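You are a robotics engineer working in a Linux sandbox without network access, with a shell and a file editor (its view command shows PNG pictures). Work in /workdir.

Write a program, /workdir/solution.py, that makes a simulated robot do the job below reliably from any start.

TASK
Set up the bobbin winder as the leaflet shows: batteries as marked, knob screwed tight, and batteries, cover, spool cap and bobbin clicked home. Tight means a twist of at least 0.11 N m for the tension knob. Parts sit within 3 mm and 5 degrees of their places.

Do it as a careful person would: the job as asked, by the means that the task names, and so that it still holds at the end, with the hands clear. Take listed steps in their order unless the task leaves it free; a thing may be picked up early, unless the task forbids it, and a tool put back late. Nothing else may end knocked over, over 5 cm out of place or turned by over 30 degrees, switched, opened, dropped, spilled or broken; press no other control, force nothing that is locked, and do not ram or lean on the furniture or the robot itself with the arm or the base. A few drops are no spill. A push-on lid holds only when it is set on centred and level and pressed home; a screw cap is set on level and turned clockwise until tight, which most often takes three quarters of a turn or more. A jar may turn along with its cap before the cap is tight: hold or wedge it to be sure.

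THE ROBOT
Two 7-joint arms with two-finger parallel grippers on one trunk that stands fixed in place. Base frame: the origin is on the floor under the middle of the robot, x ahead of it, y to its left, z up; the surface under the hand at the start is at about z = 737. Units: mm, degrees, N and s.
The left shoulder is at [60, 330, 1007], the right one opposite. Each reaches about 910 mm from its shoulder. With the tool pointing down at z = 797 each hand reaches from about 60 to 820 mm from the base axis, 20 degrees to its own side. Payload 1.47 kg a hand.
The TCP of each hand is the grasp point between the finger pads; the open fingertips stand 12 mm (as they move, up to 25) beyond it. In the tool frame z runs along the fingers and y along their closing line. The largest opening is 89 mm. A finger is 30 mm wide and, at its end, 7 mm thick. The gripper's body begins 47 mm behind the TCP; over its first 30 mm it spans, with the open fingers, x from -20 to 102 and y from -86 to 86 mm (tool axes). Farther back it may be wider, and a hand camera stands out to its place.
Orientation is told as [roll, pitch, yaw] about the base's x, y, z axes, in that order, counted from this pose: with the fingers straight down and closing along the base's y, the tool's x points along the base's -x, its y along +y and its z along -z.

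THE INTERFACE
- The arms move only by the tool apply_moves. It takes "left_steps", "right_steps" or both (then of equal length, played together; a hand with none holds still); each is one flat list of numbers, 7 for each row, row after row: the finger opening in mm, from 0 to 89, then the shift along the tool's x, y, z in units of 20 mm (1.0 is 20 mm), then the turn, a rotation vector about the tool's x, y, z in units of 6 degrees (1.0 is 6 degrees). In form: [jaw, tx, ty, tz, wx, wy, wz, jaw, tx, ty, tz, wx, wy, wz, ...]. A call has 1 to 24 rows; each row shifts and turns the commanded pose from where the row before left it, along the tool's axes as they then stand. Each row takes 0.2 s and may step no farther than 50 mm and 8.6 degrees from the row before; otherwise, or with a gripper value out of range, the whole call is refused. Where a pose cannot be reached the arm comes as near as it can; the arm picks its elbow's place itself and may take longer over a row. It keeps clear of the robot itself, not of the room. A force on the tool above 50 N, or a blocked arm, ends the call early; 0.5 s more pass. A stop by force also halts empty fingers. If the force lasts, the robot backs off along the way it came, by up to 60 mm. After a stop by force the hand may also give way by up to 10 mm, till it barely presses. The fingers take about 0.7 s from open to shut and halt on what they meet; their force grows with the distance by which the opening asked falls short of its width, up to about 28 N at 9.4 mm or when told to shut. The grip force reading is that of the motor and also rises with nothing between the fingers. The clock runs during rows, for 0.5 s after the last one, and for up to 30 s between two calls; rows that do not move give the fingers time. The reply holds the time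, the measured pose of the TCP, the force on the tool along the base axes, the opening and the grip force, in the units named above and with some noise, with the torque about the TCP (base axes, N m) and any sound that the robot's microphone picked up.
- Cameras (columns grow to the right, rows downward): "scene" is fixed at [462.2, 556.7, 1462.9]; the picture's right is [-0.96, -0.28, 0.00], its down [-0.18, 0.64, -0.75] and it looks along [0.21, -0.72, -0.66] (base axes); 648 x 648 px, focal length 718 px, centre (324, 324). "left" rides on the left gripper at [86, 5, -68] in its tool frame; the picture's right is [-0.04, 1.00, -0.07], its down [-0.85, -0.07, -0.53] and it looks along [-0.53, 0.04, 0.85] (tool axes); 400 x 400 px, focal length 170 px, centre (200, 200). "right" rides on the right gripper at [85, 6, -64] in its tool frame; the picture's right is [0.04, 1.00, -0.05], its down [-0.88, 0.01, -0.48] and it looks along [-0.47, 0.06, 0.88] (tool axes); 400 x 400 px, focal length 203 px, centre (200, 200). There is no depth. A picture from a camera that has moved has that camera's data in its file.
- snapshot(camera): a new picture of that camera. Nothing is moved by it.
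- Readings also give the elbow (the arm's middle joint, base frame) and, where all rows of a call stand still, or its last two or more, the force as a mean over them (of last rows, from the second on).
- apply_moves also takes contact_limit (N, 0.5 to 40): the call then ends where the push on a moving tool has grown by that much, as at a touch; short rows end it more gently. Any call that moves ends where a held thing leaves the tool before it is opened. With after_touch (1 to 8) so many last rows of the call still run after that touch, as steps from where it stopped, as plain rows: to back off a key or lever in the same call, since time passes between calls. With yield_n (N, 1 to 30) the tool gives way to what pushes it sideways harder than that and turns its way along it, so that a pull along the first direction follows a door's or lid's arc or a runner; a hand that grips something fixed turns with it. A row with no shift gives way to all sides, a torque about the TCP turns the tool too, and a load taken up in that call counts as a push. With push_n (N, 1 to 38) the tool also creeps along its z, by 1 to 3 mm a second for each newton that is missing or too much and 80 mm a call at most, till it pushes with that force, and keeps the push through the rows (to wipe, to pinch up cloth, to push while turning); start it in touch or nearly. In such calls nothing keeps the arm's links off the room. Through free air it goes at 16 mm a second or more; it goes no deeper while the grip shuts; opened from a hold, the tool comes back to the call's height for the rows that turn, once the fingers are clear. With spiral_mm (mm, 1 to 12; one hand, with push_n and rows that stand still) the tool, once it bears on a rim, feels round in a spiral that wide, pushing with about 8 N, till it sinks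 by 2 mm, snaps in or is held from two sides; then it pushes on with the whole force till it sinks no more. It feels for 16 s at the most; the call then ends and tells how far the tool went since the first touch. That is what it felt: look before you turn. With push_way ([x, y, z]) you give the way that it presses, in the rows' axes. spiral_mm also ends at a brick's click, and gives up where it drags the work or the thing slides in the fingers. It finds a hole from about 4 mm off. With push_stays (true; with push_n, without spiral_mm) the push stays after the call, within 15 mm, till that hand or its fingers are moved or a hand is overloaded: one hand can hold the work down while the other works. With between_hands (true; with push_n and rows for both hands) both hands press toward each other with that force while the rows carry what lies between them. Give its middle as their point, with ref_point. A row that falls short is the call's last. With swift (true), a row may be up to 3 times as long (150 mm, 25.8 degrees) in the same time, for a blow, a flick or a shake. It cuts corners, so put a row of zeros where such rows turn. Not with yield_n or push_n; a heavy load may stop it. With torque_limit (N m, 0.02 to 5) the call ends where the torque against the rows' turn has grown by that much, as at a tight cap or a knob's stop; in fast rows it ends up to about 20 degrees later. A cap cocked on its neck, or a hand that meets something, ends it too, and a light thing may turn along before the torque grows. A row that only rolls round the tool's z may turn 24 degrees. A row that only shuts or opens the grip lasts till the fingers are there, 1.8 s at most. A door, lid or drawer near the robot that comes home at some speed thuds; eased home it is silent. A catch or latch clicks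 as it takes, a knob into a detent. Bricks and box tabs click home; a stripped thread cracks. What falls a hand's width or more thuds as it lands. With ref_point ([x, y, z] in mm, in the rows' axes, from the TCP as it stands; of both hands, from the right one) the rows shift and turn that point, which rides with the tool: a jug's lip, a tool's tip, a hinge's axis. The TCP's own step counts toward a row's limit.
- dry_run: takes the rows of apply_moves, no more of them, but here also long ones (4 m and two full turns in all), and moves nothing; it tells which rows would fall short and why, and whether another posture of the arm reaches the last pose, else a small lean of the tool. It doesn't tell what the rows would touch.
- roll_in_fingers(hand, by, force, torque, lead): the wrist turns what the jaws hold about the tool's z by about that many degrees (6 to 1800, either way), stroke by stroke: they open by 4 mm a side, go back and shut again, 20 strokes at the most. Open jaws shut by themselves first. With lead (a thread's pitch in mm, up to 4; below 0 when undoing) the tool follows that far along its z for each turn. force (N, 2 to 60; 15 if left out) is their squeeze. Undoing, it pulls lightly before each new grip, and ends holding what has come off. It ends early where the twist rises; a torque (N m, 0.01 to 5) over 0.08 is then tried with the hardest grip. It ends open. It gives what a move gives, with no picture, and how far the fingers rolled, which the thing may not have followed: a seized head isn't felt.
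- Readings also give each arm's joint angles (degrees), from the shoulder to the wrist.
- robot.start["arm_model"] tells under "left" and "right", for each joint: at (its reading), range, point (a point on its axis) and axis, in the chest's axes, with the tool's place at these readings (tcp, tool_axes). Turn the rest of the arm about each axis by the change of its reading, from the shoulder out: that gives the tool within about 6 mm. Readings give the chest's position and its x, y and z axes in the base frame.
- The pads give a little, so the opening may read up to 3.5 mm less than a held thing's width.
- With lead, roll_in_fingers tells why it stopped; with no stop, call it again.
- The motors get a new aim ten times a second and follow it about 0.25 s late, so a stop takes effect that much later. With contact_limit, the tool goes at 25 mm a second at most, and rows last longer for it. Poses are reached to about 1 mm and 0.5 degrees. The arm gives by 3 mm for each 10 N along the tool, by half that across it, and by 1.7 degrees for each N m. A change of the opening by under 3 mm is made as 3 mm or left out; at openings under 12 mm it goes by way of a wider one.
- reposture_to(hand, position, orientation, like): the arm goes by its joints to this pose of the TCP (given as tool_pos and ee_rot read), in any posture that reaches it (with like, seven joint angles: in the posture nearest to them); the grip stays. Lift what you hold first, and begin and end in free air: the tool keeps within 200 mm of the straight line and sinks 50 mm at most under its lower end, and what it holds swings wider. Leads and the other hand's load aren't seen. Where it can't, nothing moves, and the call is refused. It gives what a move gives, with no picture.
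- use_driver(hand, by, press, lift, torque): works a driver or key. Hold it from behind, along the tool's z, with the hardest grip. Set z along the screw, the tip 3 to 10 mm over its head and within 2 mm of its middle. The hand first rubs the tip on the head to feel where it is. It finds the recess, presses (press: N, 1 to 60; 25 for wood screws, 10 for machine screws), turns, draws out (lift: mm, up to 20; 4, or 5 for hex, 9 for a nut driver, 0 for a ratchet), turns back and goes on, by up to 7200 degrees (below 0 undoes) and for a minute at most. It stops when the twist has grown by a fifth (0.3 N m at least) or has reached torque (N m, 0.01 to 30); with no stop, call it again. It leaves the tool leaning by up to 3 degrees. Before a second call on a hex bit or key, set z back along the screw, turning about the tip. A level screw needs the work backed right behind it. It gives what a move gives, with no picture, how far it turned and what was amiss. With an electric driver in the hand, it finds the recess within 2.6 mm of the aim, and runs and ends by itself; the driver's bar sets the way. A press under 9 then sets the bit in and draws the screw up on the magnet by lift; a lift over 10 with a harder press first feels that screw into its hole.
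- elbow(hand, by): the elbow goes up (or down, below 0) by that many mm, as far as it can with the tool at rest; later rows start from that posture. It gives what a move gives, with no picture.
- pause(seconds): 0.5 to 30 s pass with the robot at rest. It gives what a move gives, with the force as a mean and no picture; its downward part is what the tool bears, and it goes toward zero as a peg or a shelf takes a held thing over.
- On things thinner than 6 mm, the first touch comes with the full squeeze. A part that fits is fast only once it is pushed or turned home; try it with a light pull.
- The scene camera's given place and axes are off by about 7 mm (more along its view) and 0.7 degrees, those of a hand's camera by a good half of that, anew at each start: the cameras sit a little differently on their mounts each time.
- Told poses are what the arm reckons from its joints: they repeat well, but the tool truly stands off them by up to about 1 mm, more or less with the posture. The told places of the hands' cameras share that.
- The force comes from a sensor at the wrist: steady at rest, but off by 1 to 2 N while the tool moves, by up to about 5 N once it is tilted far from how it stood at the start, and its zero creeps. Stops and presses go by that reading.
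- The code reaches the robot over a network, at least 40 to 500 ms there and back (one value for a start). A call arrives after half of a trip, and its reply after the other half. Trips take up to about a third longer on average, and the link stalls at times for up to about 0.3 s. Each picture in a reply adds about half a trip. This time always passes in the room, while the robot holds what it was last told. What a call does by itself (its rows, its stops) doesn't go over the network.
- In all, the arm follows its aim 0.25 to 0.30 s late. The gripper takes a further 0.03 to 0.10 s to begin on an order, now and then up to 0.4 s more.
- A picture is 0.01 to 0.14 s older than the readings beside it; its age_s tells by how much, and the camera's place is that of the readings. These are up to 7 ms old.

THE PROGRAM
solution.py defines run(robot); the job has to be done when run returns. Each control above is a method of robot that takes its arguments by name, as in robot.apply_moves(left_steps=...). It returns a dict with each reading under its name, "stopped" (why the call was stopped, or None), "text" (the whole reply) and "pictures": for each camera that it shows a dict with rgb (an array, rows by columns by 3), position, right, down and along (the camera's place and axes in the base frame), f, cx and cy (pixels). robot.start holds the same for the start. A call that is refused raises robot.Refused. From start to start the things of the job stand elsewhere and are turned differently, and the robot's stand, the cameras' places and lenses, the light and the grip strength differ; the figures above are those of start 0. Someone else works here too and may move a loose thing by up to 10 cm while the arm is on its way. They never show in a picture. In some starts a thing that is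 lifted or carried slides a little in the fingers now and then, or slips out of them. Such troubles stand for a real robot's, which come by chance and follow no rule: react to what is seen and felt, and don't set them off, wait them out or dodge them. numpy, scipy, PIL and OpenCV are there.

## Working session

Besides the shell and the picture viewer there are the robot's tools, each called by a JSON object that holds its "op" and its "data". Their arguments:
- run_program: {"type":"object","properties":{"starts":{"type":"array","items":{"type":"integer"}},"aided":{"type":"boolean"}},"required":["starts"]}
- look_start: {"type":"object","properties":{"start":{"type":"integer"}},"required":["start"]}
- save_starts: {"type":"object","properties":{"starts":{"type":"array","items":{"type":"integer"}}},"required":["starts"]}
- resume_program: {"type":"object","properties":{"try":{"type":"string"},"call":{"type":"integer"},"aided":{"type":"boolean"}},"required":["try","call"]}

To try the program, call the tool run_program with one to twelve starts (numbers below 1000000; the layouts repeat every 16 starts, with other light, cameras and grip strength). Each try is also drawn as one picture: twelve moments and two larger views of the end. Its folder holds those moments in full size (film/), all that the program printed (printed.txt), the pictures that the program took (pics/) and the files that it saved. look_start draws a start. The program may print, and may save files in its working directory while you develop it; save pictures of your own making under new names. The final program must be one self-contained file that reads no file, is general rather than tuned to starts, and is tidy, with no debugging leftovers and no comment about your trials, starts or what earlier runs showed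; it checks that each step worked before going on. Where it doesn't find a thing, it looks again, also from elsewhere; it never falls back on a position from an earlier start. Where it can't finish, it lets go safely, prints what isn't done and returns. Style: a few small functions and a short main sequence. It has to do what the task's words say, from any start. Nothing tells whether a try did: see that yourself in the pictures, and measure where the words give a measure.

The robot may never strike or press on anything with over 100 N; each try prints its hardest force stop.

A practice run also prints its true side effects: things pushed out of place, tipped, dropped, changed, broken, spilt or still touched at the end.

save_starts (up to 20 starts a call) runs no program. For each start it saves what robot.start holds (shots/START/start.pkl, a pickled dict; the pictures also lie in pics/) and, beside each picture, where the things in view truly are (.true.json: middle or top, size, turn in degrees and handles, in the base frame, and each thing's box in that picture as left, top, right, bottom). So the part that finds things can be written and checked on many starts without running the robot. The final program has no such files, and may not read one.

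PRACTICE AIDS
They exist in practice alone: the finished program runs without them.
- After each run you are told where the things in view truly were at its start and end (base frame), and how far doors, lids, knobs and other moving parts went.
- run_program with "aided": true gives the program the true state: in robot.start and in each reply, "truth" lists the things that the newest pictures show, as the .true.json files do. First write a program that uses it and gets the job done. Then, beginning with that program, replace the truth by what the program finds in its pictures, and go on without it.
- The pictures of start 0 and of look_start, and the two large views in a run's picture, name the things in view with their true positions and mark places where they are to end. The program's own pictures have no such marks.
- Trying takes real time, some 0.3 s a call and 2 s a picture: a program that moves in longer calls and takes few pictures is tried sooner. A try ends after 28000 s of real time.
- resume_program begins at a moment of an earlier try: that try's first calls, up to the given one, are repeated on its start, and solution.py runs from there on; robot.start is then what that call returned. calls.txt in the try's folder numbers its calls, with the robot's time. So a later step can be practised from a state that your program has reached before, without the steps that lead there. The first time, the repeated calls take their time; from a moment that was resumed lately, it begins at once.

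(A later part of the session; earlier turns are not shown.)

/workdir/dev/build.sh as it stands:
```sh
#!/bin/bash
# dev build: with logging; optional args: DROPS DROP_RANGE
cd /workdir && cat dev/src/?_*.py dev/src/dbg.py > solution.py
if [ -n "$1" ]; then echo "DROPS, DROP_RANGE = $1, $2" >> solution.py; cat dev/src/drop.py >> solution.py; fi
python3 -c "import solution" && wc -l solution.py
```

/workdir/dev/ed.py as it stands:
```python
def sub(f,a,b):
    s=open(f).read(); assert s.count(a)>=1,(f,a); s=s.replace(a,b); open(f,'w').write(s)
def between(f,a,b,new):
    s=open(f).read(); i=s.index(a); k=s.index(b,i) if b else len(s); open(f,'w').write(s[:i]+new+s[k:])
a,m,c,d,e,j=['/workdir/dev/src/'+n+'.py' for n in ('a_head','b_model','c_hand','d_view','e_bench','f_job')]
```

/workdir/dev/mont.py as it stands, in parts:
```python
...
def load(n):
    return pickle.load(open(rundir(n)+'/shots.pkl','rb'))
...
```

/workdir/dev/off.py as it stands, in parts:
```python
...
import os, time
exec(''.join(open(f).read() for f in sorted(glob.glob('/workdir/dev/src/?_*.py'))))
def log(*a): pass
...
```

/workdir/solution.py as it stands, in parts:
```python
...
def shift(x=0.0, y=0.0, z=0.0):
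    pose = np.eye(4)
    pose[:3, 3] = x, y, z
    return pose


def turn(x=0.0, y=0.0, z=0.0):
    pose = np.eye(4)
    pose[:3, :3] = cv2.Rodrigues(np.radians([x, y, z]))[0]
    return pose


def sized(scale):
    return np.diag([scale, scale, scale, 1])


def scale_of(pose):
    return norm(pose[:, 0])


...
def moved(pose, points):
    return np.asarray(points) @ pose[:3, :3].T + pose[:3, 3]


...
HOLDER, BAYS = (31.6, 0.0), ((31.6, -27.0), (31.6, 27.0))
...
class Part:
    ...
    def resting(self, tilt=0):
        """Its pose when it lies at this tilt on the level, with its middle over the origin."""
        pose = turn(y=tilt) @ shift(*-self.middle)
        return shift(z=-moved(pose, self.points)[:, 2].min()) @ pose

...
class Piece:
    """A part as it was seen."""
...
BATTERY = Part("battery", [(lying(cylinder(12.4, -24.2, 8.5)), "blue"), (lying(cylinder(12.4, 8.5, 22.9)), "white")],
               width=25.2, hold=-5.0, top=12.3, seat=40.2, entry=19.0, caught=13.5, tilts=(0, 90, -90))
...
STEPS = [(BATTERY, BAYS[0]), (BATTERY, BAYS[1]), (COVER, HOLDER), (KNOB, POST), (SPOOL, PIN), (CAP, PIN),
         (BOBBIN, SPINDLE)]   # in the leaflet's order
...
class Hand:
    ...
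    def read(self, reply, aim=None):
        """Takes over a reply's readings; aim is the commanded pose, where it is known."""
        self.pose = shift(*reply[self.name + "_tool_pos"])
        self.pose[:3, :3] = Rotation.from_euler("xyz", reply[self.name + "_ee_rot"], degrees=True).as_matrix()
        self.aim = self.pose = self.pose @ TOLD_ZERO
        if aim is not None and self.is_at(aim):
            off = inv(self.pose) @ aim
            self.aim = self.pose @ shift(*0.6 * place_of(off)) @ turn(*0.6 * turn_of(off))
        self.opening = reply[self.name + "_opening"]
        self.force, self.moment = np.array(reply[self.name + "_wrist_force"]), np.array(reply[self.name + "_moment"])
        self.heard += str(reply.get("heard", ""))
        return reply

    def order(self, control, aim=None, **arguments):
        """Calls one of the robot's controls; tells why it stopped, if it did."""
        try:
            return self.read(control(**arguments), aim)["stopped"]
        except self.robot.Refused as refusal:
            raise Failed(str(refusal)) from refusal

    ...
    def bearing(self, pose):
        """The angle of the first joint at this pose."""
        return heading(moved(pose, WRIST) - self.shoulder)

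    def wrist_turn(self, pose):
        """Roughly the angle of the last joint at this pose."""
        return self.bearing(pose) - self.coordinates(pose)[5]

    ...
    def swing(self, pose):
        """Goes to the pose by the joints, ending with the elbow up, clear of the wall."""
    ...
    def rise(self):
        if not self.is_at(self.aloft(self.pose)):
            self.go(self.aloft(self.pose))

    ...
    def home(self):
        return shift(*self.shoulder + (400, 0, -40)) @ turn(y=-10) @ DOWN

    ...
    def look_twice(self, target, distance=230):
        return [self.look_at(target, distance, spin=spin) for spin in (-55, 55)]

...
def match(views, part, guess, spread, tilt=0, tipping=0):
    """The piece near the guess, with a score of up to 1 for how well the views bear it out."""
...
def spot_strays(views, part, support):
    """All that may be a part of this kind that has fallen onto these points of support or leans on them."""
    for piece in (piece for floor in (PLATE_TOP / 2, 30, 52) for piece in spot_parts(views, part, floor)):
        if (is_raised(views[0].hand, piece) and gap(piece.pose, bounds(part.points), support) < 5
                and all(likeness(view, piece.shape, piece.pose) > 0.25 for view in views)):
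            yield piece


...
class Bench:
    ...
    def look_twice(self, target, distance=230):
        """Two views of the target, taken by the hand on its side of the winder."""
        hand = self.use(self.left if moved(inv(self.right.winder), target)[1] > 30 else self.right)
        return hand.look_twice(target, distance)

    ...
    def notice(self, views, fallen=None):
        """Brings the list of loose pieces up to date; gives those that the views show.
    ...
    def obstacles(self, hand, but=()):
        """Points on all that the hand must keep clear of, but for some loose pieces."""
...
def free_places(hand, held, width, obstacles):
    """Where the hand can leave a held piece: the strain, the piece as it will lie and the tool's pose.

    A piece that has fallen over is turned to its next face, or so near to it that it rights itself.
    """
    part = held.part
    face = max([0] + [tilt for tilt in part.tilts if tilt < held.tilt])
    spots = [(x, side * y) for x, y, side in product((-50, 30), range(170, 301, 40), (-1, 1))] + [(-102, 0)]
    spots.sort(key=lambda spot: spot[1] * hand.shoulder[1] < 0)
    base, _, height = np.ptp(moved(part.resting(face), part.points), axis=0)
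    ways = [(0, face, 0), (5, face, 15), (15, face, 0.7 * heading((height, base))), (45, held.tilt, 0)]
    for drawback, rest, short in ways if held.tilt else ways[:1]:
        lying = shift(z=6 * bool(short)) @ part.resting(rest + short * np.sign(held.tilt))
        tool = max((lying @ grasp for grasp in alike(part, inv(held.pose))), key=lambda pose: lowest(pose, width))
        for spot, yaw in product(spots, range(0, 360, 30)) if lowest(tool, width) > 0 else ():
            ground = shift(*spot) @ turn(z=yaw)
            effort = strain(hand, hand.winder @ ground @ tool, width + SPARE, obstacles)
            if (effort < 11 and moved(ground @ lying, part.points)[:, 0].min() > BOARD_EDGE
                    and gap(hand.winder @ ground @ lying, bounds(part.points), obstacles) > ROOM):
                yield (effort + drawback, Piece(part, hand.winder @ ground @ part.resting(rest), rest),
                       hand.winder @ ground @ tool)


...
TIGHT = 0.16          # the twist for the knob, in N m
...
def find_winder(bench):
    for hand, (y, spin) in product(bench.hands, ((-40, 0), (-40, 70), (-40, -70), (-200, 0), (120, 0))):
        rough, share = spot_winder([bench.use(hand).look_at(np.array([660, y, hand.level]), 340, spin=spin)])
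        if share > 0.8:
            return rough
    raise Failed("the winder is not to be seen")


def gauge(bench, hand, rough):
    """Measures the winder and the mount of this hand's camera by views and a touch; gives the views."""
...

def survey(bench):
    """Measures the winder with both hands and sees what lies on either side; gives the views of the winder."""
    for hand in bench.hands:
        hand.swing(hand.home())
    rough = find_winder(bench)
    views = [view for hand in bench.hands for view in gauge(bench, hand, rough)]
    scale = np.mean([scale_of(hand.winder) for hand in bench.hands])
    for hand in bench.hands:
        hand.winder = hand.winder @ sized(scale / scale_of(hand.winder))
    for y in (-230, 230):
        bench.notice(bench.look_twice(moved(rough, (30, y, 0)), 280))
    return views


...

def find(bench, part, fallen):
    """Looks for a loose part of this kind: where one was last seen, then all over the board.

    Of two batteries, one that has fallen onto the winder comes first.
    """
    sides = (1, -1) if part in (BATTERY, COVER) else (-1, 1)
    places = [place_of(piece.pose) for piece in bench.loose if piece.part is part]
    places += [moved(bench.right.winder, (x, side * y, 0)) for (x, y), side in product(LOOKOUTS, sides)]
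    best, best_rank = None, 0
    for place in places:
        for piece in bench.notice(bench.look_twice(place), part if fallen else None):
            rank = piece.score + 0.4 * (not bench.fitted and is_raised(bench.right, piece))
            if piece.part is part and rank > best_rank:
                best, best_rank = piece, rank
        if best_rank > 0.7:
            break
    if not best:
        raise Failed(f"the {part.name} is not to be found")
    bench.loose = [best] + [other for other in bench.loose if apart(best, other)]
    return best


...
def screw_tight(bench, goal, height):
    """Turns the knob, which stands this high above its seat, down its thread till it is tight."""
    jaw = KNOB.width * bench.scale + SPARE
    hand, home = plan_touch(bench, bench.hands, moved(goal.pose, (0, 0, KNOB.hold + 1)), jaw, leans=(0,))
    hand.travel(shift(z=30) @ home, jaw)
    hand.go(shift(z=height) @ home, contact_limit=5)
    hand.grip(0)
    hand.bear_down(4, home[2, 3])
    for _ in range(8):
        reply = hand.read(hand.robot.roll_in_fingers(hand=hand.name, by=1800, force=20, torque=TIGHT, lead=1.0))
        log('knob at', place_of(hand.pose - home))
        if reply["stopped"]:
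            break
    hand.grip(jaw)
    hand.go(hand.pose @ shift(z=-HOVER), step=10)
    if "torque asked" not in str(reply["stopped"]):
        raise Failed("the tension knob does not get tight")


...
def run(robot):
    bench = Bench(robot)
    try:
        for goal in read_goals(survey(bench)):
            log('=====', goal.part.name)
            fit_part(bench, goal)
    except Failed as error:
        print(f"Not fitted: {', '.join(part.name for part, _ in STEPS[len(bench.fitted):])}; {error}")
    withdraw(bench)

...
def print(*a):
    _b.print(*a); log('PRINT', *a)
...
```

{"op": "resume_program", "data": {"try": "025_start58", "call": 153, "aided": true}}

```text
start 58: the program ran to its end; ended at 349 s after 47 calls; force stops 0; side effects: none; picture: runs/026_start58/film.png
truly, at the start (base frame, mm): large thread spool middle [763.0, -209.0, 766.0], turned 70.0 degrees; battery middle [745.0, 211.0, 751.0], turned 173.0 degrees; battery middle [756.0, 299.0, 751.0], turned 173.0 degrees; battery cover middle [844.0, 254.0, 756.0], turned -146.0 degrees; tension knob middle [680.0, -183.0, 747.0], turned -67.0 degrees; spool cap middle [775.0, -268.0, 747.0], turned -176.0 degrees; large bobbin middle [631.0, -272.0, 744.0], turned -93.0 degrees; orange thread reel middle [593.0, 752.0, 748.0], turned -97.0 degrees; case middle [803.0, 750.0, 756.0], turned -97.0 degrees
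truly, at the end (base frame, mm): large thread spool middle [763.0, -209.0, 766.0], turned 70.0 degrees; battery middle [823.0, 179.0, 751.0], turned 176.0 degrees; battery middle [729.0, -24.0, 779.0], turned -98.0 degrees; battery cover middle [844.0, 254.0, 756.0], turned -146.0 degrees; tension knob middle [680.0, -183.0, 747.0], turned -67.0 degrees; spool cap middle [775.0, -268.0, 747.0], turned -176.0 degrees; large bobbin middle [631.0, -272.0, 744.0], turned -93.0 degrees
Not fitted: battery, battery, cover, tension knob, spool, spool cap, bobbin; the left hand falls short of its pose
```

```bash
cd /workdir && ls -d runs/026*; python3 dev/summ.py 26
```

```text
runs/026_start58
start58 <PRINT Not fitted: battery, battery, cover, t> cpu 2.36
```

```bash
cd /workdir && tail -32 runs/026_start58/log.txt | cut -c1-330
```

```text
#21 t308.8 r apply12 {'contact_limit': 3.0} [693.9, -22.3, 786.5] [0.1, 0.0, -142.2] F [-0.1, 0.0, 0.6] M [-0.01, 0.04, 0.0] jaw 0.0 22.7 q [24, 62, 2, 51, -2, 66, -11] stopped in row 9 (right hand): the force on the tool changed by as much as was asked; the commanded pose now lies on the row's line, as far along as the tool got
#22 t310.2 r apply3  [694.0, -22.3, 786.5] [0.1, 0.1, -142.2] F [0.3, 0.0, 2.1] M [0.01, 0.04, 0.0] jaw 0.0 22.2 q [24, 62, 2, 51, -2, 66, -11]
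touched 0.66 [694.39, -22.73, 785.84, -0.0, -0.0, 37.84]
measure [700.0, 6.98, 738.51] -7.2 200.81 [0.45, 1.0, 1.36, 0.16, 0.08, 0.06] 0.95
#23 t312.1 r apply5  [689.4, -25.8, 904.2] [0.1, 0.1, -142.2] F [-0.2, 0.1, 0.4] M [-0.01, 0.0, -0.01] jaw 0.0 23.1 q [24, 55, 2, 43, -2, 80, -11]
#24 t313.7 r apply1  [689.4, -25.9, 903.7] [0.1, 0.1, -142.2] F [0.0, 0.1, 0.2] M [-0.01, 0.02, -0.01] jaw 88.8 0.0 q [24, 55, 2, 43, -2, 80, -11]
#25 t316.6 r repos0  [459.7, -329.4, 967.0] [0.1, 10.0, -179.9] F [-0.1, 0.0, -0.3] M [0.0, 0.0, -0.01] jaw 88.8 0.1 q [0, -20, 0, 140, 0, 50, 0]
#26 t317.8 r apply2  [460.7, -330.0, 967.2] [0.1, 9.9, -179.9] F [0.0, 0.0, 0.1] M [-0.01, 0.03, -0.01] jaw 88.8 0.1 q [0, -20, 0, 140, 0, 50, 0]
#27 t320.2 l repos0  [643.4, 40.0, 915.5] [-24.1, 6.3, 76.6] F [-0.7, 0.0, 0.5] M [0.02, -0.05, 0.01] jaw 88.8 0.1 q [18, 22, 8, 105, -5, 27, -72]
#28 t321.4 l apply2  [643.5, 40.1, 915.7] [-24.1, 6.4, 76.8] F [-0.8, -0.2, 0.7] M [0.05, -0.06, 0.02] jaw 88.8 0.1 q [18, 22, 8, 105, -5, 27, -71]
#29 shot 5 left look_at<gauge
#30 t324.3 l repos0  [619.8, 47.0, 996.1] [0.2, 27.9, 153.4] F [-0.7, 0.1, 0.6] M [0.0, -0.05, 0.0] jaw 88.8 0.1 q [29, 11, -2, 108, 1, 32, 0]
#31 t325.5 l apply2  [620.4, 45.7, 996.0] [0.2, 27.9, 153.2] F [-1.1, -0.2, 0.7] M [0.04, -0.09, 0.03] jaw 88.8 0.0 q [29, 11, -2, 108, 1, 32, 0]
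#32 shot 6 left look_at<gauge
#33 t327.8 l repos0  [679.9, 16.6, 910.6] [0.0, 5.0, 153.2] F [-0.9, 0.1, 0.4] M [-0.01, -0.12, -0.01] jaw 88.8 0.1 q [26, 45, 0, 60, 0, 68, 0]
#34 t329.0 l apply2  [678.9, 16.0, 912.0] [0.0, 5.1, 153.2] F [-0.9, -0.3, 0.6] M [0.04, -0.12, 0.0] jaw 88.8 0.0 q [26, 45, 0, 61, 0, 68, 0]
#35 shot 7 left look_at<gauge
#36 t331.9 l repos0  [638.8, 31.3, 916.4] [24.3, 6.1, -130.5] F [-0.5, -0.3, 0.9] M [0.06, -0.01, 0.02] jaw 88.8 0.1 q [31, 22, -4, 105, 3, 27, 73]
#37 t333.1 l apply2  [639.0, 31.1, 916.3] [24.2, 6.1, -130.6] F [-0.7, -0.2, 0.8] M [0.05, -0.03, 0.02] jaw 88.8 0.1 q [31, 22, -4, 105, 3, 27, 73]
#38 shot 8 left look_at<gauge
measure [700.34, 7.47, 739.07] -7.19 201.47 [-2.22, 4.68, 6.26, 0.14, -0.16, -0.16] 0.96
#39 t335.3 l apply1  [639.0, 31.1, 916.4] [24.2, 6.1, -130.6] F [-0.6, -0.3, 0.6] M [0.05, -0.04, 0.02] jaw 0.0 21.9 q [31, 22, -4, 105, 3, 27, 73]
#40 t337.1 l repos0  [700.5, -21.4, 906.7] [-0.1, 19.8, -172.1] F [-0.9, 0.0, 0.4] M [0.0, -0.1, -0.02] jaw 0.0 21.8 q [34, 45, -3, 66, -12, 53, 46]
#41 t338.9 l apply5  [700.5, -21.6, 807.7] [0.2, 20.3, -172.2] F [-5.7, 3.1, 8.0] M [0.03, -0.14, 0.07] jaw 0.0 21.8 q [36, 52, -6, 71, -11, 41, 48]
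#42 t340.1 l apply2  [700.6, -21.6, 807.7] [0.2, 20.3, -172.2] F [-5.9, 3.0, 8.2] M [0.06, -0.14, 0.07] jaw 0.0 21.9 q [36, 52, -6, 71, -11, 41, 48]
PRINT Not fitted: battery, battery, cover, tension knob, spool, spool cap, bobbin; the left hand falls short of its pose
#43 t341.9 l apply5  [700.9, -21.9, 903.7] [0.0, 20.1, -172.3] F [-0.6, -0.2, 0.7] M [0.04, -0.04, 0.0] jaw 0.0 21.8 q [35, 45, -6, 67, -10, 52, 45]
#44 t343.1 l apply2  [700.8, -21.5, 907.4] [0.0, 20.0, -172.3] F [-1.2, -0.1, 0.3] M [0.01, -0.14, -0.01] jaw 0.0 22.3 q [35, 45, -6, 66, -10, 53, 45]
#45 t344.8 l apply1  [700.7, -21.4, 907.0] [0.5, 20.2, -172.1] F [-0.6, 0.1, 0.5] M [-0.02, -0.04, -0.02] jaw 88.8 0.1 q [35, 44, -6, 67, -10, 52, 45]
#46 t347.4 l repos0  [459.4, 330.5, 967.2] [0.2, 10.0, 179.9] F [-1.0, -0.3, 0.4] M [0.05, -0.12, 0.0] jaw 88.8 0.0 q [0, -20, 0, 140, 0, 50, 0]
#47 t348.6 l apply2  [459.8, 330.3, 967.2] [0.1, 10.0, 179.9] F [-1.1, -0.3, 0.2] M [0.05, -0.14, 0.0] jaw 88.8 0.0 q [0, -20, 0, 140, 0, 50, 0]
cpu 2.36
```

```bash
cd /workdir && dev/build.sh && cat >> solution.py <<'EOF'
def survey(bench, _s=survey):
    bench.fitted.append(Piece(BATTERY, shift(*BAYS[0], BATTERY.seat) @ turn(z=-90)))
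    return _s(bench)
def read_goals(views, _r=read_goals): return _r(views)[1:]
def plus_heading(views, bay, _p=plus_heading): return _p(views, BAYS[1])
EOF
```

```text
1290 solution.py
```

{"op": "resume_program", "data": {"try": "025_start58", "call": 153, "aided": true}}

```text
start 58: the program ran to its end; ended at 1157 s after 423 calls; force stops 0; side effects: none; picture: runs/027_start58/film.png
truly, at the start (base frame, mm): large thread spool middle [763.0, -209.0, 766.0], turned 70.0 degrees; battery middle [745.0, 211.0, 751.0], turned 173.0 degrees; battery middle [756.0, 299.0, 751.0], turned 173.0 degrees; battery cover middle [844.0, 254.0, 756.0], turned -146.0 degrees; tension knob middle [680.0, -183.0, 747.0], turned -67.0 degrees; spool cap middle [775.0, -268.0, 747.0], turned -176.0 degrees; large bobbin middle [631.0, -272.0, 744.0], turned -93.0 degrees; orange thread reel middle [593.0, 752.0, 748.0], turned -97.0 degrees; case middle [803.0, 750.0, 756.0], turned -97.0 degrees
truly, at the end (base frame, mm): large thread spool middle [677.0, 81.0, 792.0], turned 106.0 degrees; battery cover middle [731.0, 4.0, 780.0], turned 83.0 degrees; tension knob middle [667.0, 15.0, 782.0], turned 47.0 degrees; spool cap middle [676.0, 81.0, 828.0], turned -166.0 degrees; large bobbin middle [663.0, -52.0, 784.0], turned -69.0 degrees
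```

```bash
cd /workdir && python3 dev/summ.py 27
```

```text
start58 | batt L8 <set down [30, 250, 0] [-4, -30, -7]> L15 t8.6 d7.3 *snap p0.2 | cove L11 t1.6 d1.4 *snap p-0.5 | knob R2 t8.1 d5.6 p5.6 k2.5 k0.5 k0.0 p-0.0 | spoo R4 t56.8 d0.4 p0.7 | cap R5 t9.7 d1.8 *snap p0.4 | bobb R2 t13.2 d1.7 *snap p-0.1 cpu 27.79
```

```bash
cd /workdir; cat > dev/final.py <<'EOF'
import glob,re,ast
s=''.join(open(f).read() for f in sorted(glob.glob('/workdir/dev/src/?_*.py')))
s=''.join(l for l in s.splitlines(True) if not re.match(r'\s*(log|check)\(',l))
s=re.sub(r'\n+(# -{20})',r'\n\n\n\1',s)
assert not re.search(r'\b(log|check)\(',s)
open('/workdir/solution.py','w').write(s)
for i,l in enumerate(s.splitlines(),1):
    if len(l)>120: print(i,len(l),l)
t=ast.parse(s)
used=[n.id for n in ast.walk(t) if isinstance(n,ast.Name) and isinstance(n.ctx,ast.Load)]+[n.attr for n in ast.walk(t) if isinstance(n,ast.Attribute) and isinstance(n.ctx,ast.Load)]
defs={n.name for n in ast.walk(t) if isinstance(n,(ast.FunctionDef,ast.ClassDef))}|{n.id for n in ast.walk(t) if isinstance(n,ast.Name) and isinstance(n.ctx,ast.Store)}|{n.attr for n in ast.walk(t) if isinstance(n,ast.Attribute) and isinstance(n.ctx,ast.Store)}|{(n.asname or n.name) for n in ast.walk(t) if isinstance(n,ast.alias)}
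print('unused',defs-set(used))
for f in ast.walk(t):
    if isinstance(f,ast.FunctionDef):
        u={n.id for n in ast.walk(f) if isinstance(n,ast.Name) and isinstance(n.ctx,ast.Load)}
        d={a.arg for a in f.args.args}|{n.id for n in ast.walk(f) if isinstance(n,ast.Name) and isinstance(n.ctx,ast.Store)}
        if d-u-{'_','self'}: print(f.name,d-u)
print(len(s.splitlines()),'lines')
EOF
grep -nE '^\s*(log|check)\(.*\); *[a-z]' dev/src/?_*.py | cut -c1-160; python3 dev/final.py
```

```text
dev/src/f_job.py:84:    log('hover', place_of(pose - piece.pose), share); check(part, hand, pose)
dev/src/f_job.py:197:    log('seated', np.array([x, y, z]), piece.score); check(part, hand, hand.winder @ goal.pose)
363 123         posture = np.array([self.sense * self.bearing(pose), 20, 0, 100, 0, 60 - lean, self.sense * self.wrist_turn(pose)])
703 125             pieces += [piece for piece in spot_strays(views, fallen, self.obstacles(hand, self.loose)) if piece.score > 0.48]
734 127         tops = [points + share * (points.mean(0) - points) * (1, 1, 0) for points in solids for share in np.arange(0, 1, 0.05)]
unused {'run', 'moment', '__init__', '_'}
1203 lines
```

```bash
cd /workdir/dev && cat > /tmp/e3.py <<'EOF'
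from ed import *
sub(c,'''        self.opening = reply[self.name + "_opening"]
        self.force, self.moment = np.array(reply[self.name + "_wrist_force"]), np.array(reply[self.name + "_moment"])
''','''        self.opening, self.force = reply[self.name + "_opening"], np.array(reply[self.name + "_wrist_force"])
''')
sub(c,'''        posture = np.array([self.sense * self.bearing(pose), 20, 0, 100, 0, 60 - lean, self.sense * self.wrist_turn(pose)])
''','''        posture = np.r_[self.sense * self.bearing(pose), 20, 0, 100, 0, 60 - lean, self.sense * self.wrist_turn(pose)]
''')
sub(e,'''            pieces += [piece for piece in spot_strays(views, fallen, self.obstacles(hand, self.loose)) if piece.score > 0.48]
''','''            strays = spot_strays(views, fallen, self.obstacles(hand, but=self.loose))
            pieces += [piece for piece in strays if piece.score > 0.48]
''')
sub(e,'''        tops = [points + share * (points.mean(0) - points) * (1, 1, 0) for points in solids for share in np.arange(0, 1, 0.05)]
''','''        tops = [points + share * (points.mean(0) - points) * (1, 1, 0)
                for points in solids for share in np.arange(0, 1, 0.05)]
''')
sub(e,'''        lying = shift(z=6 * bool(short)) @ part.resting(rest + short * np.sign(held.tilt))
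        tool = max((lying @ grasp''','''        left = shift(z=6 * bool(short)) @ part.resting(rest + short * np.sign(held.tilt))
        tool = max((left @ grasp'''.replace('left','placed'))
sub(e,"ground @ lying","ground @ placed")
sub(j,'''        reply = hand.read(hand.robot.roll_in_fingers(hand=hand.name, by=1800, force=20, torque=TIGHT, lead=1.0))
''','''        stopped = hand.order(hand.robot.roll_in_fingers, hand=hand.name, by=1800, force=20, torque=TIGHT, lead=1.0)
''')
sub(j,'reply["stopped"]','stopped')
between(j,'def survey(bench):','def find(bench','''def survey(bench, tries=3):
    """Measures the winder with both hands and sees what lies on either side; gives the goals."""
    try:
        for hand in bench.hands:
            hand.rise()
            hand.swing(hand.home())
        rough = find_winder(bench)
        goals = read_goals([view for hand in bench.hands for view in gauge(bench, hand, rough)])
        scale = np.mean([scale_of(hand.winder) for hand in bench.hands])
        for hand in bench.hands:
            hand.winder = hand.winder @ sized(scale / scale_of(hand.winder))
        for y in (-230, 230):
            bench.notice(bench.look_twice(moved(rough, (30, y, 0)), 280))
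        return goals
    except Failed:
        if tries == 1:
            raise
        return survey(bench, tries - 1)


def read_goals(views):
    """The pieces as they are to sit on the winder, the batteries turned as the marks in their bays show."""
    return [Piece(part, shift(*spot, part.seat) @ turn(z=plus_heading(views, spot) if part is BATTERY else 0))
            for part, spot in STEPS]


''')
sub(j,"for goal in read_goals(survey(bench)):","for goal in survey(bench):")
EOF
PYTHONPATH=. python3 /tmp/e3.py && cd .. && python3 dev/final.py && python3 -c "import solution" && grep -nE 'truth|pickle|open\(|start [0-9]|run [0-9]' solution.py; python3 - <<'EOF'
import pickle,glob
print([(round(pickle.load(open(f,'rb'))['left_tool_pos'][2]),round(pickle.load(open(f,'rb'))['right_tool_pos'][2])) for f in glob.glob('/workdir/shots/*/start.pkl')])
EOF
md5sum /workdir/solution.py; cp /workdir/solution.py /workdir/dev/final_a.py
```

```text
unused {'run', '_', '__init__'}
1210 lines
[(1010, 1077), (1012, 999), (1025, 1073), (1018, 1019), (1054, 1086), (1053, 1072), (1052, 1055), (1010, 992), (1065, 1020), (1062, 1070), (1047, 1100), (1073, 1093), (1034, 1010), (1010, 1022), (1079, 1007), (1082, 1049)]
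bc1faaf9b3d325a8745d56f0963b6578  /workdir/solution.py
```

{"op": "run_program", "data": {"starts": [1000,1001,1002,1003,1004,1005,1006,1007]}}

```text
start 1000: the program ran to its end; ended at 843 s after 457 calls; force stops 0; side effects: none; picture: runs/028_start1000/film.png
truly, at the start (base frame, mm): large thread spool middle [754.0, -207.0, 767.0], turned 102.0 degrees; battery middle [747.0, 181.0, 753.0], turned -8.0 degrees; battery middle [760.0, 264.0, 753.0], turned -10.0 degrees; battery cover middle [847.0, 195.0, 757.0], turned -95.0 degrees; tension knob middle [643.0, -194.0, 749.0], turned -21.0 degrees; spool cap middle [728.0, -288.0, 748.0], turned -179.0 degrees; large bobbin middle [637.0, -259.0, 745.0], turned 14.0 degrees; orange thread reel middle [616.0, 737.0, 750.0], turned -99.0 degrees; case middle [826.0, 729.0, 756.0], turned -99.0 degrees
truly, at the end (base frame, mm): large thread spool middle [678.0, 66.0, 794.0], turned 125.0 degrees; battery cover middle [729.0, -15.0, 782.0], turned -100.0 degrees; tension knob middle [664.0, -1.0, 784.0], turned 124.0 degrees; spool cap middle [677.0, 66.0, 831.0], turned -151.0 degrees; large bobbin middle [657.0, -69.0, 786.0], turned 23.0 degrees; bobbin winder middle [697.0, -10.0, 787.0], turned -100.0 degrees

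start 1001: the program ran to its end; ended at 1124 s after 490 calls; force stops 0; side effects: none; picture: runs/028_start1001/film.png
truly, at the start (base frame, mm): large thread spool middle [738.0, -248.0, 772.0], turned -141.0 degrees; battery middle [658.0, 154.0, 757.0], turned 177.0 degrees; battery middle [659.0, 239.0, 757.0], turned 180.0 degrees; battery cover middle [754.0, 191.0, 762.0], turned 33.0 degrees; tension knob middle [642.0, -225.0, 753.0], turned -17.0 degrees; spool cap middle [711.0, -334.0, 753.0], turned 106.0 degrees; large bobbin middle [637.0, -318.0, 750.0], turned 114.0 degrees; bobbin winder middle [637.0, -44.0, 791.0], turned -90.0 degrees; green-edged project board middle [657.0, -44.0, 741.0], turned -90.0 degrees
truly, at the end (base frame, mm): large thread spool middle [607.0, 27.0, 798.0], turned -152.0 degrees; battery cover middle [670.0, -44.0, 786.0], turned -91.0 degrees; tension knob middle [604.0, -40.0, 789.0], turned 69.0 degrees; spool cap middle [607.0, 27.0, 834.0], turned 134.0 degrees; large bobbin middle [608.0, -107.0, 790.0], turned 137.0 degrees; bobbin winder middle [638.0, -43.0, 791.0], turned -91.0 degrees; green-edged project board middle [657.0, -44.0, 741.0], turned -91.0 degrees

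start 1002: the program ran to its end; ended at 979 s after 515 calls; force stops 0; side effects: none; picture: runs/028_start1002/film.png
truly, at the start (base frame, mm): large thread spool middle [763.0, -209.0, 766.0], turned 70.0 degrees; battery middle [745.0, 211.0, 751.0], turned 173.0 degrees; battery middle [756.0, 299.0, 751.0], turned 173.0 degrees; battery cover middle [844.0, 254.0, 756.0], turned -146.0 degrees; tension knob middle [680.0, -183.0, 747.0], turned -67.0 degrees; spool cap middle [775.0, -268.0, 747.0], turned -176.0 degrees; large bobbin middle [631.0, -272.0, 744.0], turned -93.0 degrees; orange thread reel middle [593.0, 752.0, 748.0], turned -97.0 degrees
truly, at the end (base frame, mm): large thread spool middle [680.0, 81.0, 792.0], turned 110.0 degrees; battery cover middle [733.0, 3.0, 780.0], turned 82.0 degrees; tension knob middle [669.0, 15.0, 782.0], turned 84.0 degrees; spool cap middle [680.0, 81.0, 828.0], turned -148.0 degrees; large bobbin middle [664.0, -52.0, 784.0], turned -83.0 degrees

start 1003: the program ran to its end; ended at 798 s after 443 calls; force stops 0; side effects: none; picture: runs/028_start1003/film.png
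truly, at the start (base frame, mm): large thread spool middle [730.0, -153.0, 768.0], turned -126.0 degrees; battery middle [643.0, 232.0, 753.0], turned -175.0 degrees; battery middle [636.0, 318.0, 753.0], turned -175.0 degrees; battery cover middle [737.0, 278.0, 758.0], turned -171.0 degrees; tension knob middle [620.0, -160.0, 750.0], turned -84.0 degrees; spool cap middle [764.0, -217.0, 749.0], turned 139.0 degrees; large bobbin middle [627.0, -239.0, 746.0], turned -154.0 degrees; orange thread reel middle [384.0, 734.0, 750.0], turned -85.0 degrees; case middle [590.0, 776.0, 758.0], turned -85.0 degrees
truly, at the end (base frame, mm): large thread spool middle [602.0, 95.0, 795.0], turned -103.0 degrees; battery cover middle [673.0, 30.0, 782.0], turned 95.0 degrees; tension knob middle [606.0, 28.0, 785.0], turned -67.0 degrees; spool cap middle [603.0, 96.0, 832.0], turned 141.0 degrees; large bobbin middle [615.0, -39.0, 787.0], turned -139.0 degrees; bobbin winder middle [640.0, 27.0, 788.0], turned -85.0 degrees; green-edged project board middle [660.0, 29.0, 738.0], turned -85.0 degrees

start 1004: the program ran to its end; ended at 891 s after 486 calls; force stops 0; side effects: none; picture: runs/028_start1004/film.png
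truly, at the start (base frame, mm): large thread spool middle [711.0, -307.0, 777.0], turned 19.0 degrees; battery middle [740.0, 77.0, 762.0], turned 169.0 degrees; battery middle [756.0, 159.0, 762.0], turned 170.0 degrees; battery cover middle [843.0, 123.0, 766.0], turned 42.0 degrees; tension knob middle [641.0, -268.0, 758.0], turned 132.0 degrees; spool cap middle [698.0, -376.0, 757.0], turned 26.0 degrees; large bobbin middle [621.0, -389.0, 754.0], turned -75.0 degrees; orange thread reel middle [631.0, 640.0, 757.0], turned -101.0 degrees; bobbin winder middle [683.0, -110.0, 797.0], turned -101.0 degrees
truly, at the end (base frame, mm): large thread spool middle [666.0, -32.0, 804.0], turned 37.0 degrees; battery middle [722.0, -88.0, 791.0], turned -100.0 degrees; battery middle [711.0, -144.0, 791.0], turned -101.0 degrees; battery cover middle [717.0, -116.0, 792.0], turned 79.0 degrees; tension knob middle [650.0, -99.0, 794.0], turned 160.0 degrees; spool cap middle [666.0, -31.0, 843.0], turned 52.0 degrees; large bobbin middle [640.0, -169.0, 796.0], turned -45.0 degrees; bobbin winder middle [684.0, -109.0, 797.0], turned -101.0 degrees; green-edged project board middle [702.0, -114.0, 745.0], turned -101.0 degrees

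start 1005: the program ran to its end; ended at 893 s after 462 calls; force stops 0; side effects: none; picture: runs/028_start1005/film.png
truly, at the start (base frame, mm): large thread spool middle [684.0, -242.0, 769.0], turned -154.0 degrees; battery middle [631.0, 168.0, 754.0], turned -1.0 degrees; battery middle [618.0, 256.0, 754.0], turned 175.0 degrees; battery cover middle [737.0, 185.0, 759.0], turned 132.0 degrees; tension knob middle [567.0, -235.0, 750.0], turned -74.0 degrees; spool cap middle [696.0, -350.0, 750.0], turned -62.0 degrees; large bobbin middle [592.0, -287.0, 747.0], turned -135.0 degrees; bobbin winder middle [607.0, -37.0, 788.0], turned -91.0 degrees; green-edged project board middle [627.0, -37.0, 739.0], turned -91.0 degrees
truly, at the end (base frame, mm): large thread spool middle [579.0, 34.0, 795.0], turned -132.0 degrees; battery cover middle [640.0, -38.0, 783.0], turned -92.0 degrees; tension knob middle [575.0, -33.0, 786.0], turned -177.0 degrees; spool cap middle [579.0, 34.0, 831.0], turned -13.0 degrees; large bobbin middle [576.0, -100.0, 787.0], turned -118.0 degrees; bobbin winder middle [608.0, -37.0, 788.0], turned -92.0 degrees; green-edged project board middle [627.0, -37.0, 739.0], turned -91.0 degrees

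start 1006: the program ran to its end; ended at 944 s after 508 calls; force stops 0; side effects: none; picture: runs/028_start1006/film.png
truly, at the start (base frame, mm): large thread spool middle [729.0, -199.0, 772.0], turned 4.0 degrees; battery middle [650.0, 211.0, 756.0], turned -177.0 degrees; battery middle [645.0, 297.0, 756.0], turned -177.0 degrees; battery cover middle [723.0, 247.0, 761.0], turned 95.0 degrees; tension knob middle [639.0, -196.0, 752.0], turned 85.0 degrees; spool cap middle [749.0, -287.0, 752.0], turned 36.0 degrees; large bobbin middle [639.0, -237.0, 749.0], turned -57.0 degrees; orange thread reel middle [402.0, 720.0, 752.0], turned -87.0 degrees; case middle [608.0, 757.0, 762.0], turned -87.0 degrees
truly, at the end (base frame, mm): large thread spool middle [606.0, 81.0, 800.0], turned 57.0 degrees; battery middle [679.0, -19.0, 786.0], turned -86.0 degrees; battery cover middle [678.0, 10.0, 787.0], turned 93.0 degrees; tension knob middle [608.0, 9.0, 790.0], turned -175.0 degrees; spool cap middle [606.0, 80.0, 838.0], turned 74.0 degrees; large bobbin middle [616.0, -62.0, 791.0], turned -39.0 degrees; bobbin winder middle [644.0, 8.0, 792.0], turned -87.0 degrees; green-edged project board middle [662.0, 9.0, 740.0], turned -87.0 degrees

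start 1007: the program ran to its end; ended at 906 s after 415 calls; force stops 0; side effects: none; picture: runs/028_start1007/film.png
truly, at the start (base frame, mm): large thread spool middle [710.0, -294.0, 778.0], turned -143.0 degrees; battery middle [668.0, 106.0, 765.0], turned 177.0 degrees; battery middle [673.0, 191.0, 765.0], turned -3.0 degrees; battery cover middle [762.0, 158.0, 769.0], turned 174.0 degrees; tension knob middle [620.0, -352.0, 761.0], turned 84.0 degrees; spool cap middle [694.0, -361.0, 761.0], turned -52.0 degrees; large bobbin middle [625.0, -281.0, 758.0], turned -160.0 degrees; orange thread reel middle [482.0, 644.0, 762.0], turned -93.0 degrees; bobbin winder middle [637.0, -91.0, 796.0], turned -93.0 degrees; green-edged project board middle [655.0, -93.0, 750.0], turned -93.0 degrees; case middle [691.0, 657.0, 770.0], turned -93.0 degrees
truly, at the end (base frame, mm): large thread spool middle [611.0, -25.0, 802.0], turned -120.0 degrees; battery cover middle [666.0, -93.0, 791.0], turned 87.0 degrees; tension knob middle [606.0, -87.0, 794.0], turned -173.0 degrees; spool cap middle [611.0, -25.0, 836.0], turned -27.0 degrees; large bobbin middle [606.0, -149.0, 795.0], turned -158.0 degrees; bobbin winder middle [637.0, -91.0, 796.0], turned -93.0 degrees; green-edged project board middle [656.0, -93.0, 750.0], turned -93.0 degrees
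```

```bash
cd /workdir; ls runs/028_start1000 runs/028_start1000/pics | head -30; head -5 runs/028_start1000/calls.txt; cat runs/028_start1000/printed.txt; ls runs/028_start1000/pics | wc -l
```

```text
runs/028_start1000:
calls.txt
film
film.png
pics
printed.txt
solution.py

runs/028_start1000/pics:
000_left.json
000_left.png
000_right.json
000_right.png
000_scene.json
000_scene.png
006_right.json
006_right.png
010_right.json
010_right.png
013_right.json
013_right.png
017_right.json
017_right.png
020_right.json
020_right.png
036_left.json
036_left.png
039_left.json
039_left.png
043_left.json
1 3.9 s reposture_to
2 7.5 s reposture_to
3 9.0 s reposture_to
4 10.0 s apply_moves
5 10.1 s snapshot
116
```

View /workdir/runs/028_start1001/film.png

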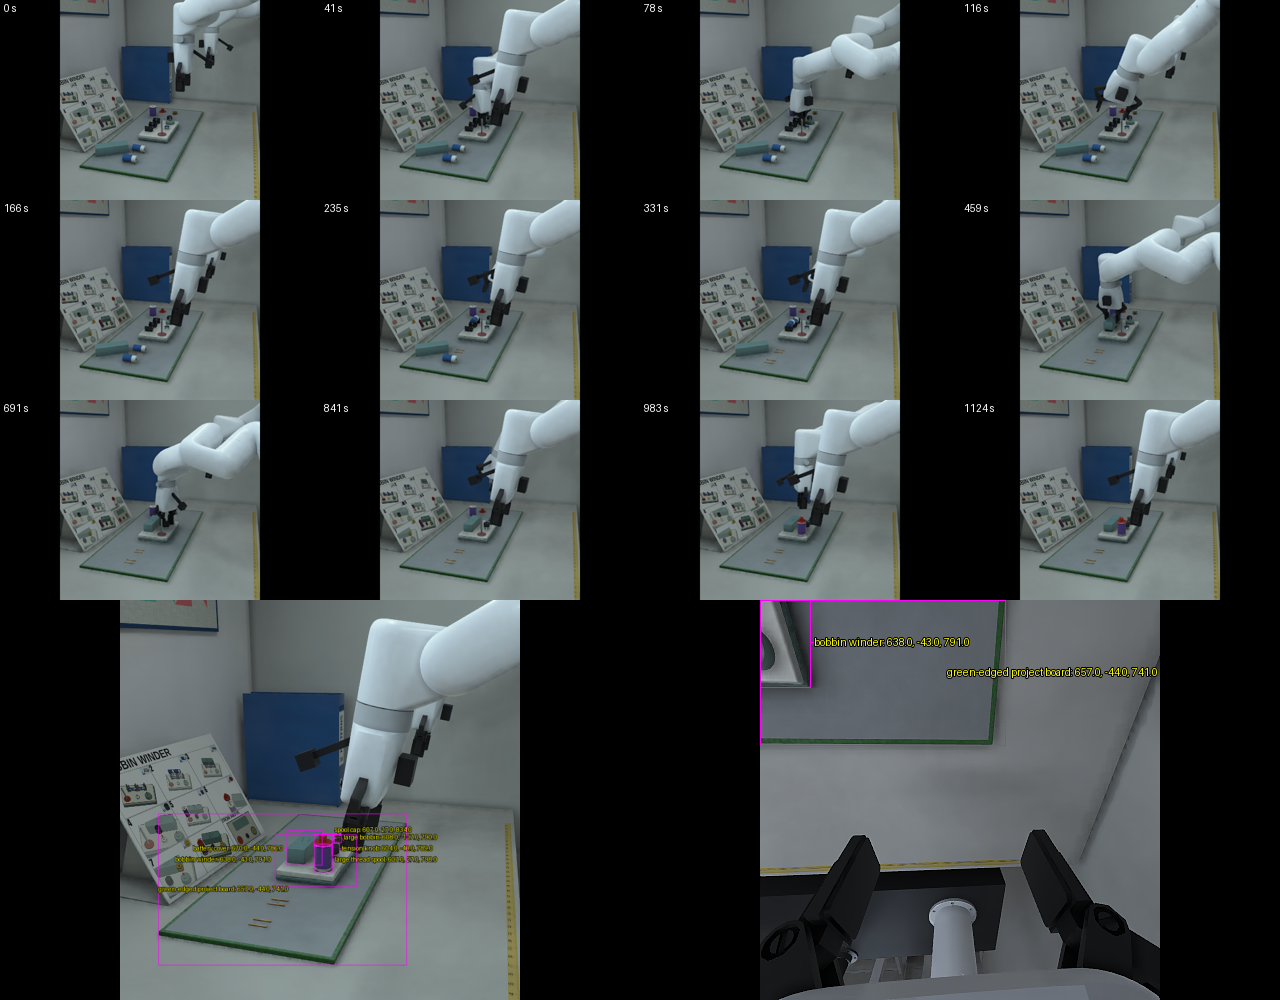

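{"op": "run_program", "data": {"starts": [1008,1009,1010,1011,1012,1013,1014,1015]}}

```text
start 1008: the program ran to its end; ended at 828 s after 429 calls; force stops 0; side effects: none; picture: runs/029_start1008/film.png
truly, at the start (base frame, mm): large thread spool middle [736.0, -309.0, 773.0], turned -158.0 degrees; battery middle [735.0, 109.0, 758.0], turned 171.0 degrees; battery middle [736.0, 170.0, 758.0], turned -176.0 degrees; battery cover middle [846.0, 118.0, 763.0], turned 104.0 degrees; tension knob middle [655.0, -282.0, 755.0], turned 18.0 degrees; spool cap middle [726.0, -361.0, 754.0], turned 96.0 degrees; large bobbin middle [612.0, -336.0, 751.0], turned -119.0 degrees; orange thread reel middle [611.0, 662.0, 754.0], turned -99.0 degrees
truly, at the end (base frame, mm): large thread spool middle [670.0, -13.0, 798.0], turned -125.0 degrees; battery middle [715.0, -117.0, 785.0], turned -100.0 degrees; battery cover middle [720.0, -91.0, 786.0], turned 80.0 degrees; tension knob middle [657.0, -77.0, 789.0], turned -7.0 degrees; spool cap middle [669.0, -13.0, 834.0], turned 121.0 degrees; large bobbin middle [650.0, -142.0, 790.0], turned -96.0 degrees; bobbin winder middle [689.0, -86.0, 791.0], turned -100.0 degrees; green-edged project board middle [708.0, -89.0, 743.0], turned -99.0 degrees

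start 1009: the program ran to its end; ended at 846 s after 434 calls; force stops 0; side effects: none; picture: runs/029_start1009/film.png
truly, at the start (base frame, mm): large thread spool middle [734.0, -202.0, 773.0], turned 47.0 degrees; battery middle [629.0, 186.0, 759.0], turned 3.0 degrees; battery middle [625.0, 269.0, 759.0], turned 3.0 degrees; battery cover middle [716.0, 242.0, 763.0], turned 23.0 degrees; tension knob middle [636.0, -267.0, 755.0], turned -127.0 degrees; spool cap middle [716.0, -271.0, 755.0], turned 65.0 degrees; large bobbin middle [611.0, -202.0, 752.0], turned -126.0 degrees; bobbin winder middle [620.0, -11.0, 791.0], turned -87.0 degrees; green-edged project board middle [638.0, -10.0, 744.0], turned -87.0 degrees; pattern binder middle [878.0, -498.0, 908.0], turned -79.0 degrees
truly, at the end (base frame, mm): large thread spool middle [587.0, 57.0, 798.0], turned 29.0 degrees; battery middle [652.0, -34.0, 786.0], turned -88.0 degrees; battery cover middle [651.0, -8.0, 786.0], turned 92.0 degrees; large bobbin middle [594.0, -71.0, 790.0], turned -100.0 degrees; bobbin winder middle [620.0, -9.0, 791.0], turned -88.0 degrees; green-edged project board middle [639.0, -9.0, 744.0], turned -87.0 degrees; pattern binder middle [878.0, -498.0, 908.0], turned -79.0 degrees

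start 1010: the program ran to its end; ended at 921 s after 441 calls; force stops 0; side effects: none; picture: runs/029_start1010/film.png
truly, at the start (base frame, mm): large thread spool middle [701.0, -297.0, 767.0], turned -165.0 degrees; battery middle [664.0, 100.0, 752.0], turned 176.0 degrees; battery middle [670.0, 184.0, 752.0], turned 176.0 degrees; battery cover middle [762.0, 142.0, 757.0], turned -109.0 degrees; tension knob middle [613.0, -259.0, 748.0], turned 86.0 degrees; spool cap middle [691.0, -354.0, 748.0], turned 162.0 degrees; large bobbin middle [603.0, -377.0, 745.0], turned -108.0 degrees; bobbin winder middle [632.0, -94.0, 787.0], turned -94.0 degrees; green-edged project board middle [651.0, -95.0, 736.0], turned -94.0 degrees
truly, at the end (base frame, mm): large thread spool middle [605.0, -20.0, 794.0], turned -147.0 degrees; battery cover middle [666.0, -96.0, 782.0], turned -94.0 degrees; tension knob middle [598.0, -89.0, 785.0], turned -39.0 degrees; spool cap middle [605.0, -20.0, 832.0], turned -174.0 degrees; large bobbin middle [598.0, -158.0, 786.0], turned -83.0 degrees; bobbin winder middle [633.0, -94.0, 787.0], turned -94.0 degrees; orange thread reel middle [482.0, 643.0, 749.0], turned -94.0 degrees; green-edged project board middle [652.0, -95.0, 736.0], turned -94.0 degrees

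start 1011: the program ran to its end; ended at 992 s after 440 calls; force stops 0; side effects: none; picture: runs/029_start1011/film.png
truly, at the start (base frame, mm): large thread spool middle [747.0, -170.0, 780.0], turned 9.0 degrees; battery middle [641.0, 229.0, 765.0], turned -174.0 degrees; battery middle [633.0, 313.0, 765.0], turned 6.0 degrees; battery cover middle [747.0, 274.0, 769.0], turned -68.0 degrees; tension knob middle [662.0, -159.0, 761.0], turned -59.0 degrees; spool cap middle [757.0, -244.0, 761.0], turned 87.0 degrees; large bobbin middle [650.0, -227.0, 758.0], turned 72.0 degrees; orange thread reel middle [372.0, 732.0, 761.0], turned -84.0 degrees; case middle [577.0, 777.0, 771.0], turned -84.0 degrees; bobbin winder middle [642.0, 30.0, 799.0], turned -84.0 degrees; green-edged project board middle [660.0, 32.0, 749.0], turned -84.0 degrees
truly, at the end (base frame, mm): battery cover middle [674.0, 33.0, 794.0], turned -84.0 degrees; tension knob middle [608.0, 30.0, 796.0], turned 33.0 degrees; large bobbin middle [618.0, -37.0, 798.0], turned 88.0 degrees; bobbin winder middle [642.0, 30.0, 799.0], turned -84.0 degrees; green-edged project board middle [661.0, 32.0, 749.0], turned -84.0 degrees

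start 1012: the program ran to its end; ended at 919 s after 462 calls; force stops 0; side effects: none; picture: runs/029_start1012/film.png
truly, at the start (base frame, mm): large thread spool middle [743.0, -179.0, 766.0], turned 168.0 degrees; battery middle [702.0, 224.0, 752.0], turned 175.0 degrees; battery middle [709.0, 307.0, 752.0], turned -5.0 degrees; battery cover middle [803.0, 251.0, 756.0], turned 12.0 degrees; tension knob middle [640.0, -157.0, 749.0], turned -26.0 degrees; spool cap middle [723.0, -231.0, 748.0], turned 100.0 degrees; large bobbin middle [608.0, -205.0, 745.0], turned -135.0 degrees; orange thread reel middle [534.0, 772.0, 749.0], turned -95.0 degrees; bobbin winder middle [664.0, 32.0, 783.0], turned -95.0 degrees; case middle [743.0, 778.0, 757.0], turned -95.0 degrees; green-edged project board middle [684.0, 30.0, 737.0], turned -95.0 degrees
truly, at the end (base frame, mm): large thread spool middle [641.0, 99.0, 790.0], turned -164.0 degrees; battery cover middle [694.0, 29.0, 779.0], turned -95.0 degrees; tension knob middle [633.0, 37.0, 781.0], turned 10.0 degrees; spool cap middle [641.0, 99.0, 823.0], turned 124.0 degrees; large bobbin middle [631.0, -25.0, 782.0], turned -120.0 degrees; bobbin winder middle [664.0, 32.0, 783.0], turned -95.0 degrees; pattern binder middle [847.0, -510.0, 890.0], turned -105.0 degrees; green-edged project board middle [684.0, 30.0, 737.0], turned -95.0 degrees

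start 1013: the program ran to its end; ended at 798 s after 452 calls; force stops 0; side effects: none; picture: runs/029_start1013/film.png
truly, at the start (base frame, mm): large thread spool middle [760.0, -229.0, 783.0], turned -113.0 degrees; battery middle [755.0, 165.0, 768.0], turned 172.0 degrees; battery middle [767.0, 249.0, 768.0], turned -8.0 degrees; battery cover middle [869.0, 185.0, 773.0], turned -80.0 degrees; tension knob middle [661.0, -207.0, 764.0], turned 58.0 degrees; spool cap middle [766.0, -302.0, 764.0], turned 76.0 degrees; large bobbin middle [639.0, -282.0, 761.0], turned -62.0 degrees; bobbin winder middle [708.0, -28.0, 803.0], turned -98.0 degrees; green-edged project board middle [728.0, -31.0, 752.0], turned -98.0 degrees
truly, at the end (base frame, mm): large thread spool middle [685.0, 47.0, 810.0], turned -83.0 degrees; battery middle [737.0, -61.0, 797.0], turned -97.0 degrees; battery cover middle [741.0, -33.0, 798.0], turned -98.0 degrees; tension knob middle [674.0, -20.0, 801.0], turned 91.0 degrees; spool cap middle [685.0, 48.0, 848.0], turned 109.0 degrees; large bobbin middle [669.0, -90.0, 802.0], turned -39.0 degrees; bobbin winder middle [708.0, -28.0, 803.0], turned -98.0 degrees

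start 1014: the program ran to its end; ended at 948 s after 495 calls; force stops 0; side effects: none; picture: runs/029_start1014/film.png
truly, at the start (base frame, mm): large thread spool middle [739.0, -205.0, 768.0], turned 166.0 degrees; battery middle [714.0, 196.0, 754.0], turned -9.0 degrees; battery middle [725.0, 279.0, 754.0], turned -7.0 degrees; battery cover middle [821.0, 219.0, 758.0], turned 68.0 degrees; tension knob middle [617.0, -185.0, 750.0], turned -142.0 degrees; spool cap middle [712.0, -291.0, 749.0], turned -61.0 degrees; large bobbin middle [608.0, -265.0, 746.0], turned -20.0 degrees; orange thread reel middle [566.0, 749.0, 750.0], turned -97.0 degrees; case middle [775.0, 748.0, 758.0], turned -97.0 degrees
truly, at the end (base frame, mm): large thread spool middle [648.0, 77.0, 793.0], turned -166.0 degrees; battery cover middle [702.0, 1.0, 782.0], turned 82.0 degrees; tension knob middle [638.0, 13.0, 784.0], turned 84.0 degrees; spool cap middle [649.0, 77.0, 829.0], turned -40.0 degrees; large bobbin middle [633.0, -53.0, 786.0], turned -84.0 degrees; bobbin winder middle [671.0, 5.0, 787.0], turned -98.0 degrees; pattern binder middle [851.0, -538.0, 882.0], turned -90.0 degrees

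start 1015: the program ran to its end; ended at 974 s after 441 calls; force stops 0; side effects: none; picture: runs/029_start1015/film.png
truly, at the start (base frame, mm): large thread spool middle [722.0, -263.0, 783.0], turned 56.0 degrees; battery middle [656.0, 153.0, 769.0], turned 1.0 degrees; battery middle [655.0, 241.0, 769.0], turned 1.0 degrees; battery cover middle [736.0, 213.0, 773.0], turned -107.0 degrees; tension knob middle [640.0, -227.0, 765.0], turned 174.0 degrees; spool cap middle [734.0, -352.0, 765.0], turned 122.0 degrees; large bobbin middle [654.0, -309.0, 762.0], turned 3.0 degrees; orange thread reel middle [432.0, 672.0, 766.0], turned -89.0 degrees; case middle [640.0, 699.0, 773.0], turned -89.0 degrees
truly, at the end (base frame, mm): large thread spool middle [609.0, 17.0, 808.0], turned 80.0 degrees; battery cover middle [671.0, -51.0, 796.0], turned 91.0 degrees; tension knob middle [607.0, -48.0, 799.0], turned 160.0 degrees; spool cap middle [608.0, 16.0, 843.0], turned 163.0 degrees; large bobbin middle [612.0, -113.0, 801.0], turned 13.0 degrees; bobbin winder middle [640.0, -51.0, 802.0], turned -89.0 degrees; green-edged project board middle [659.0, -51.0, 754.0], turned -89.0 degrees
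```

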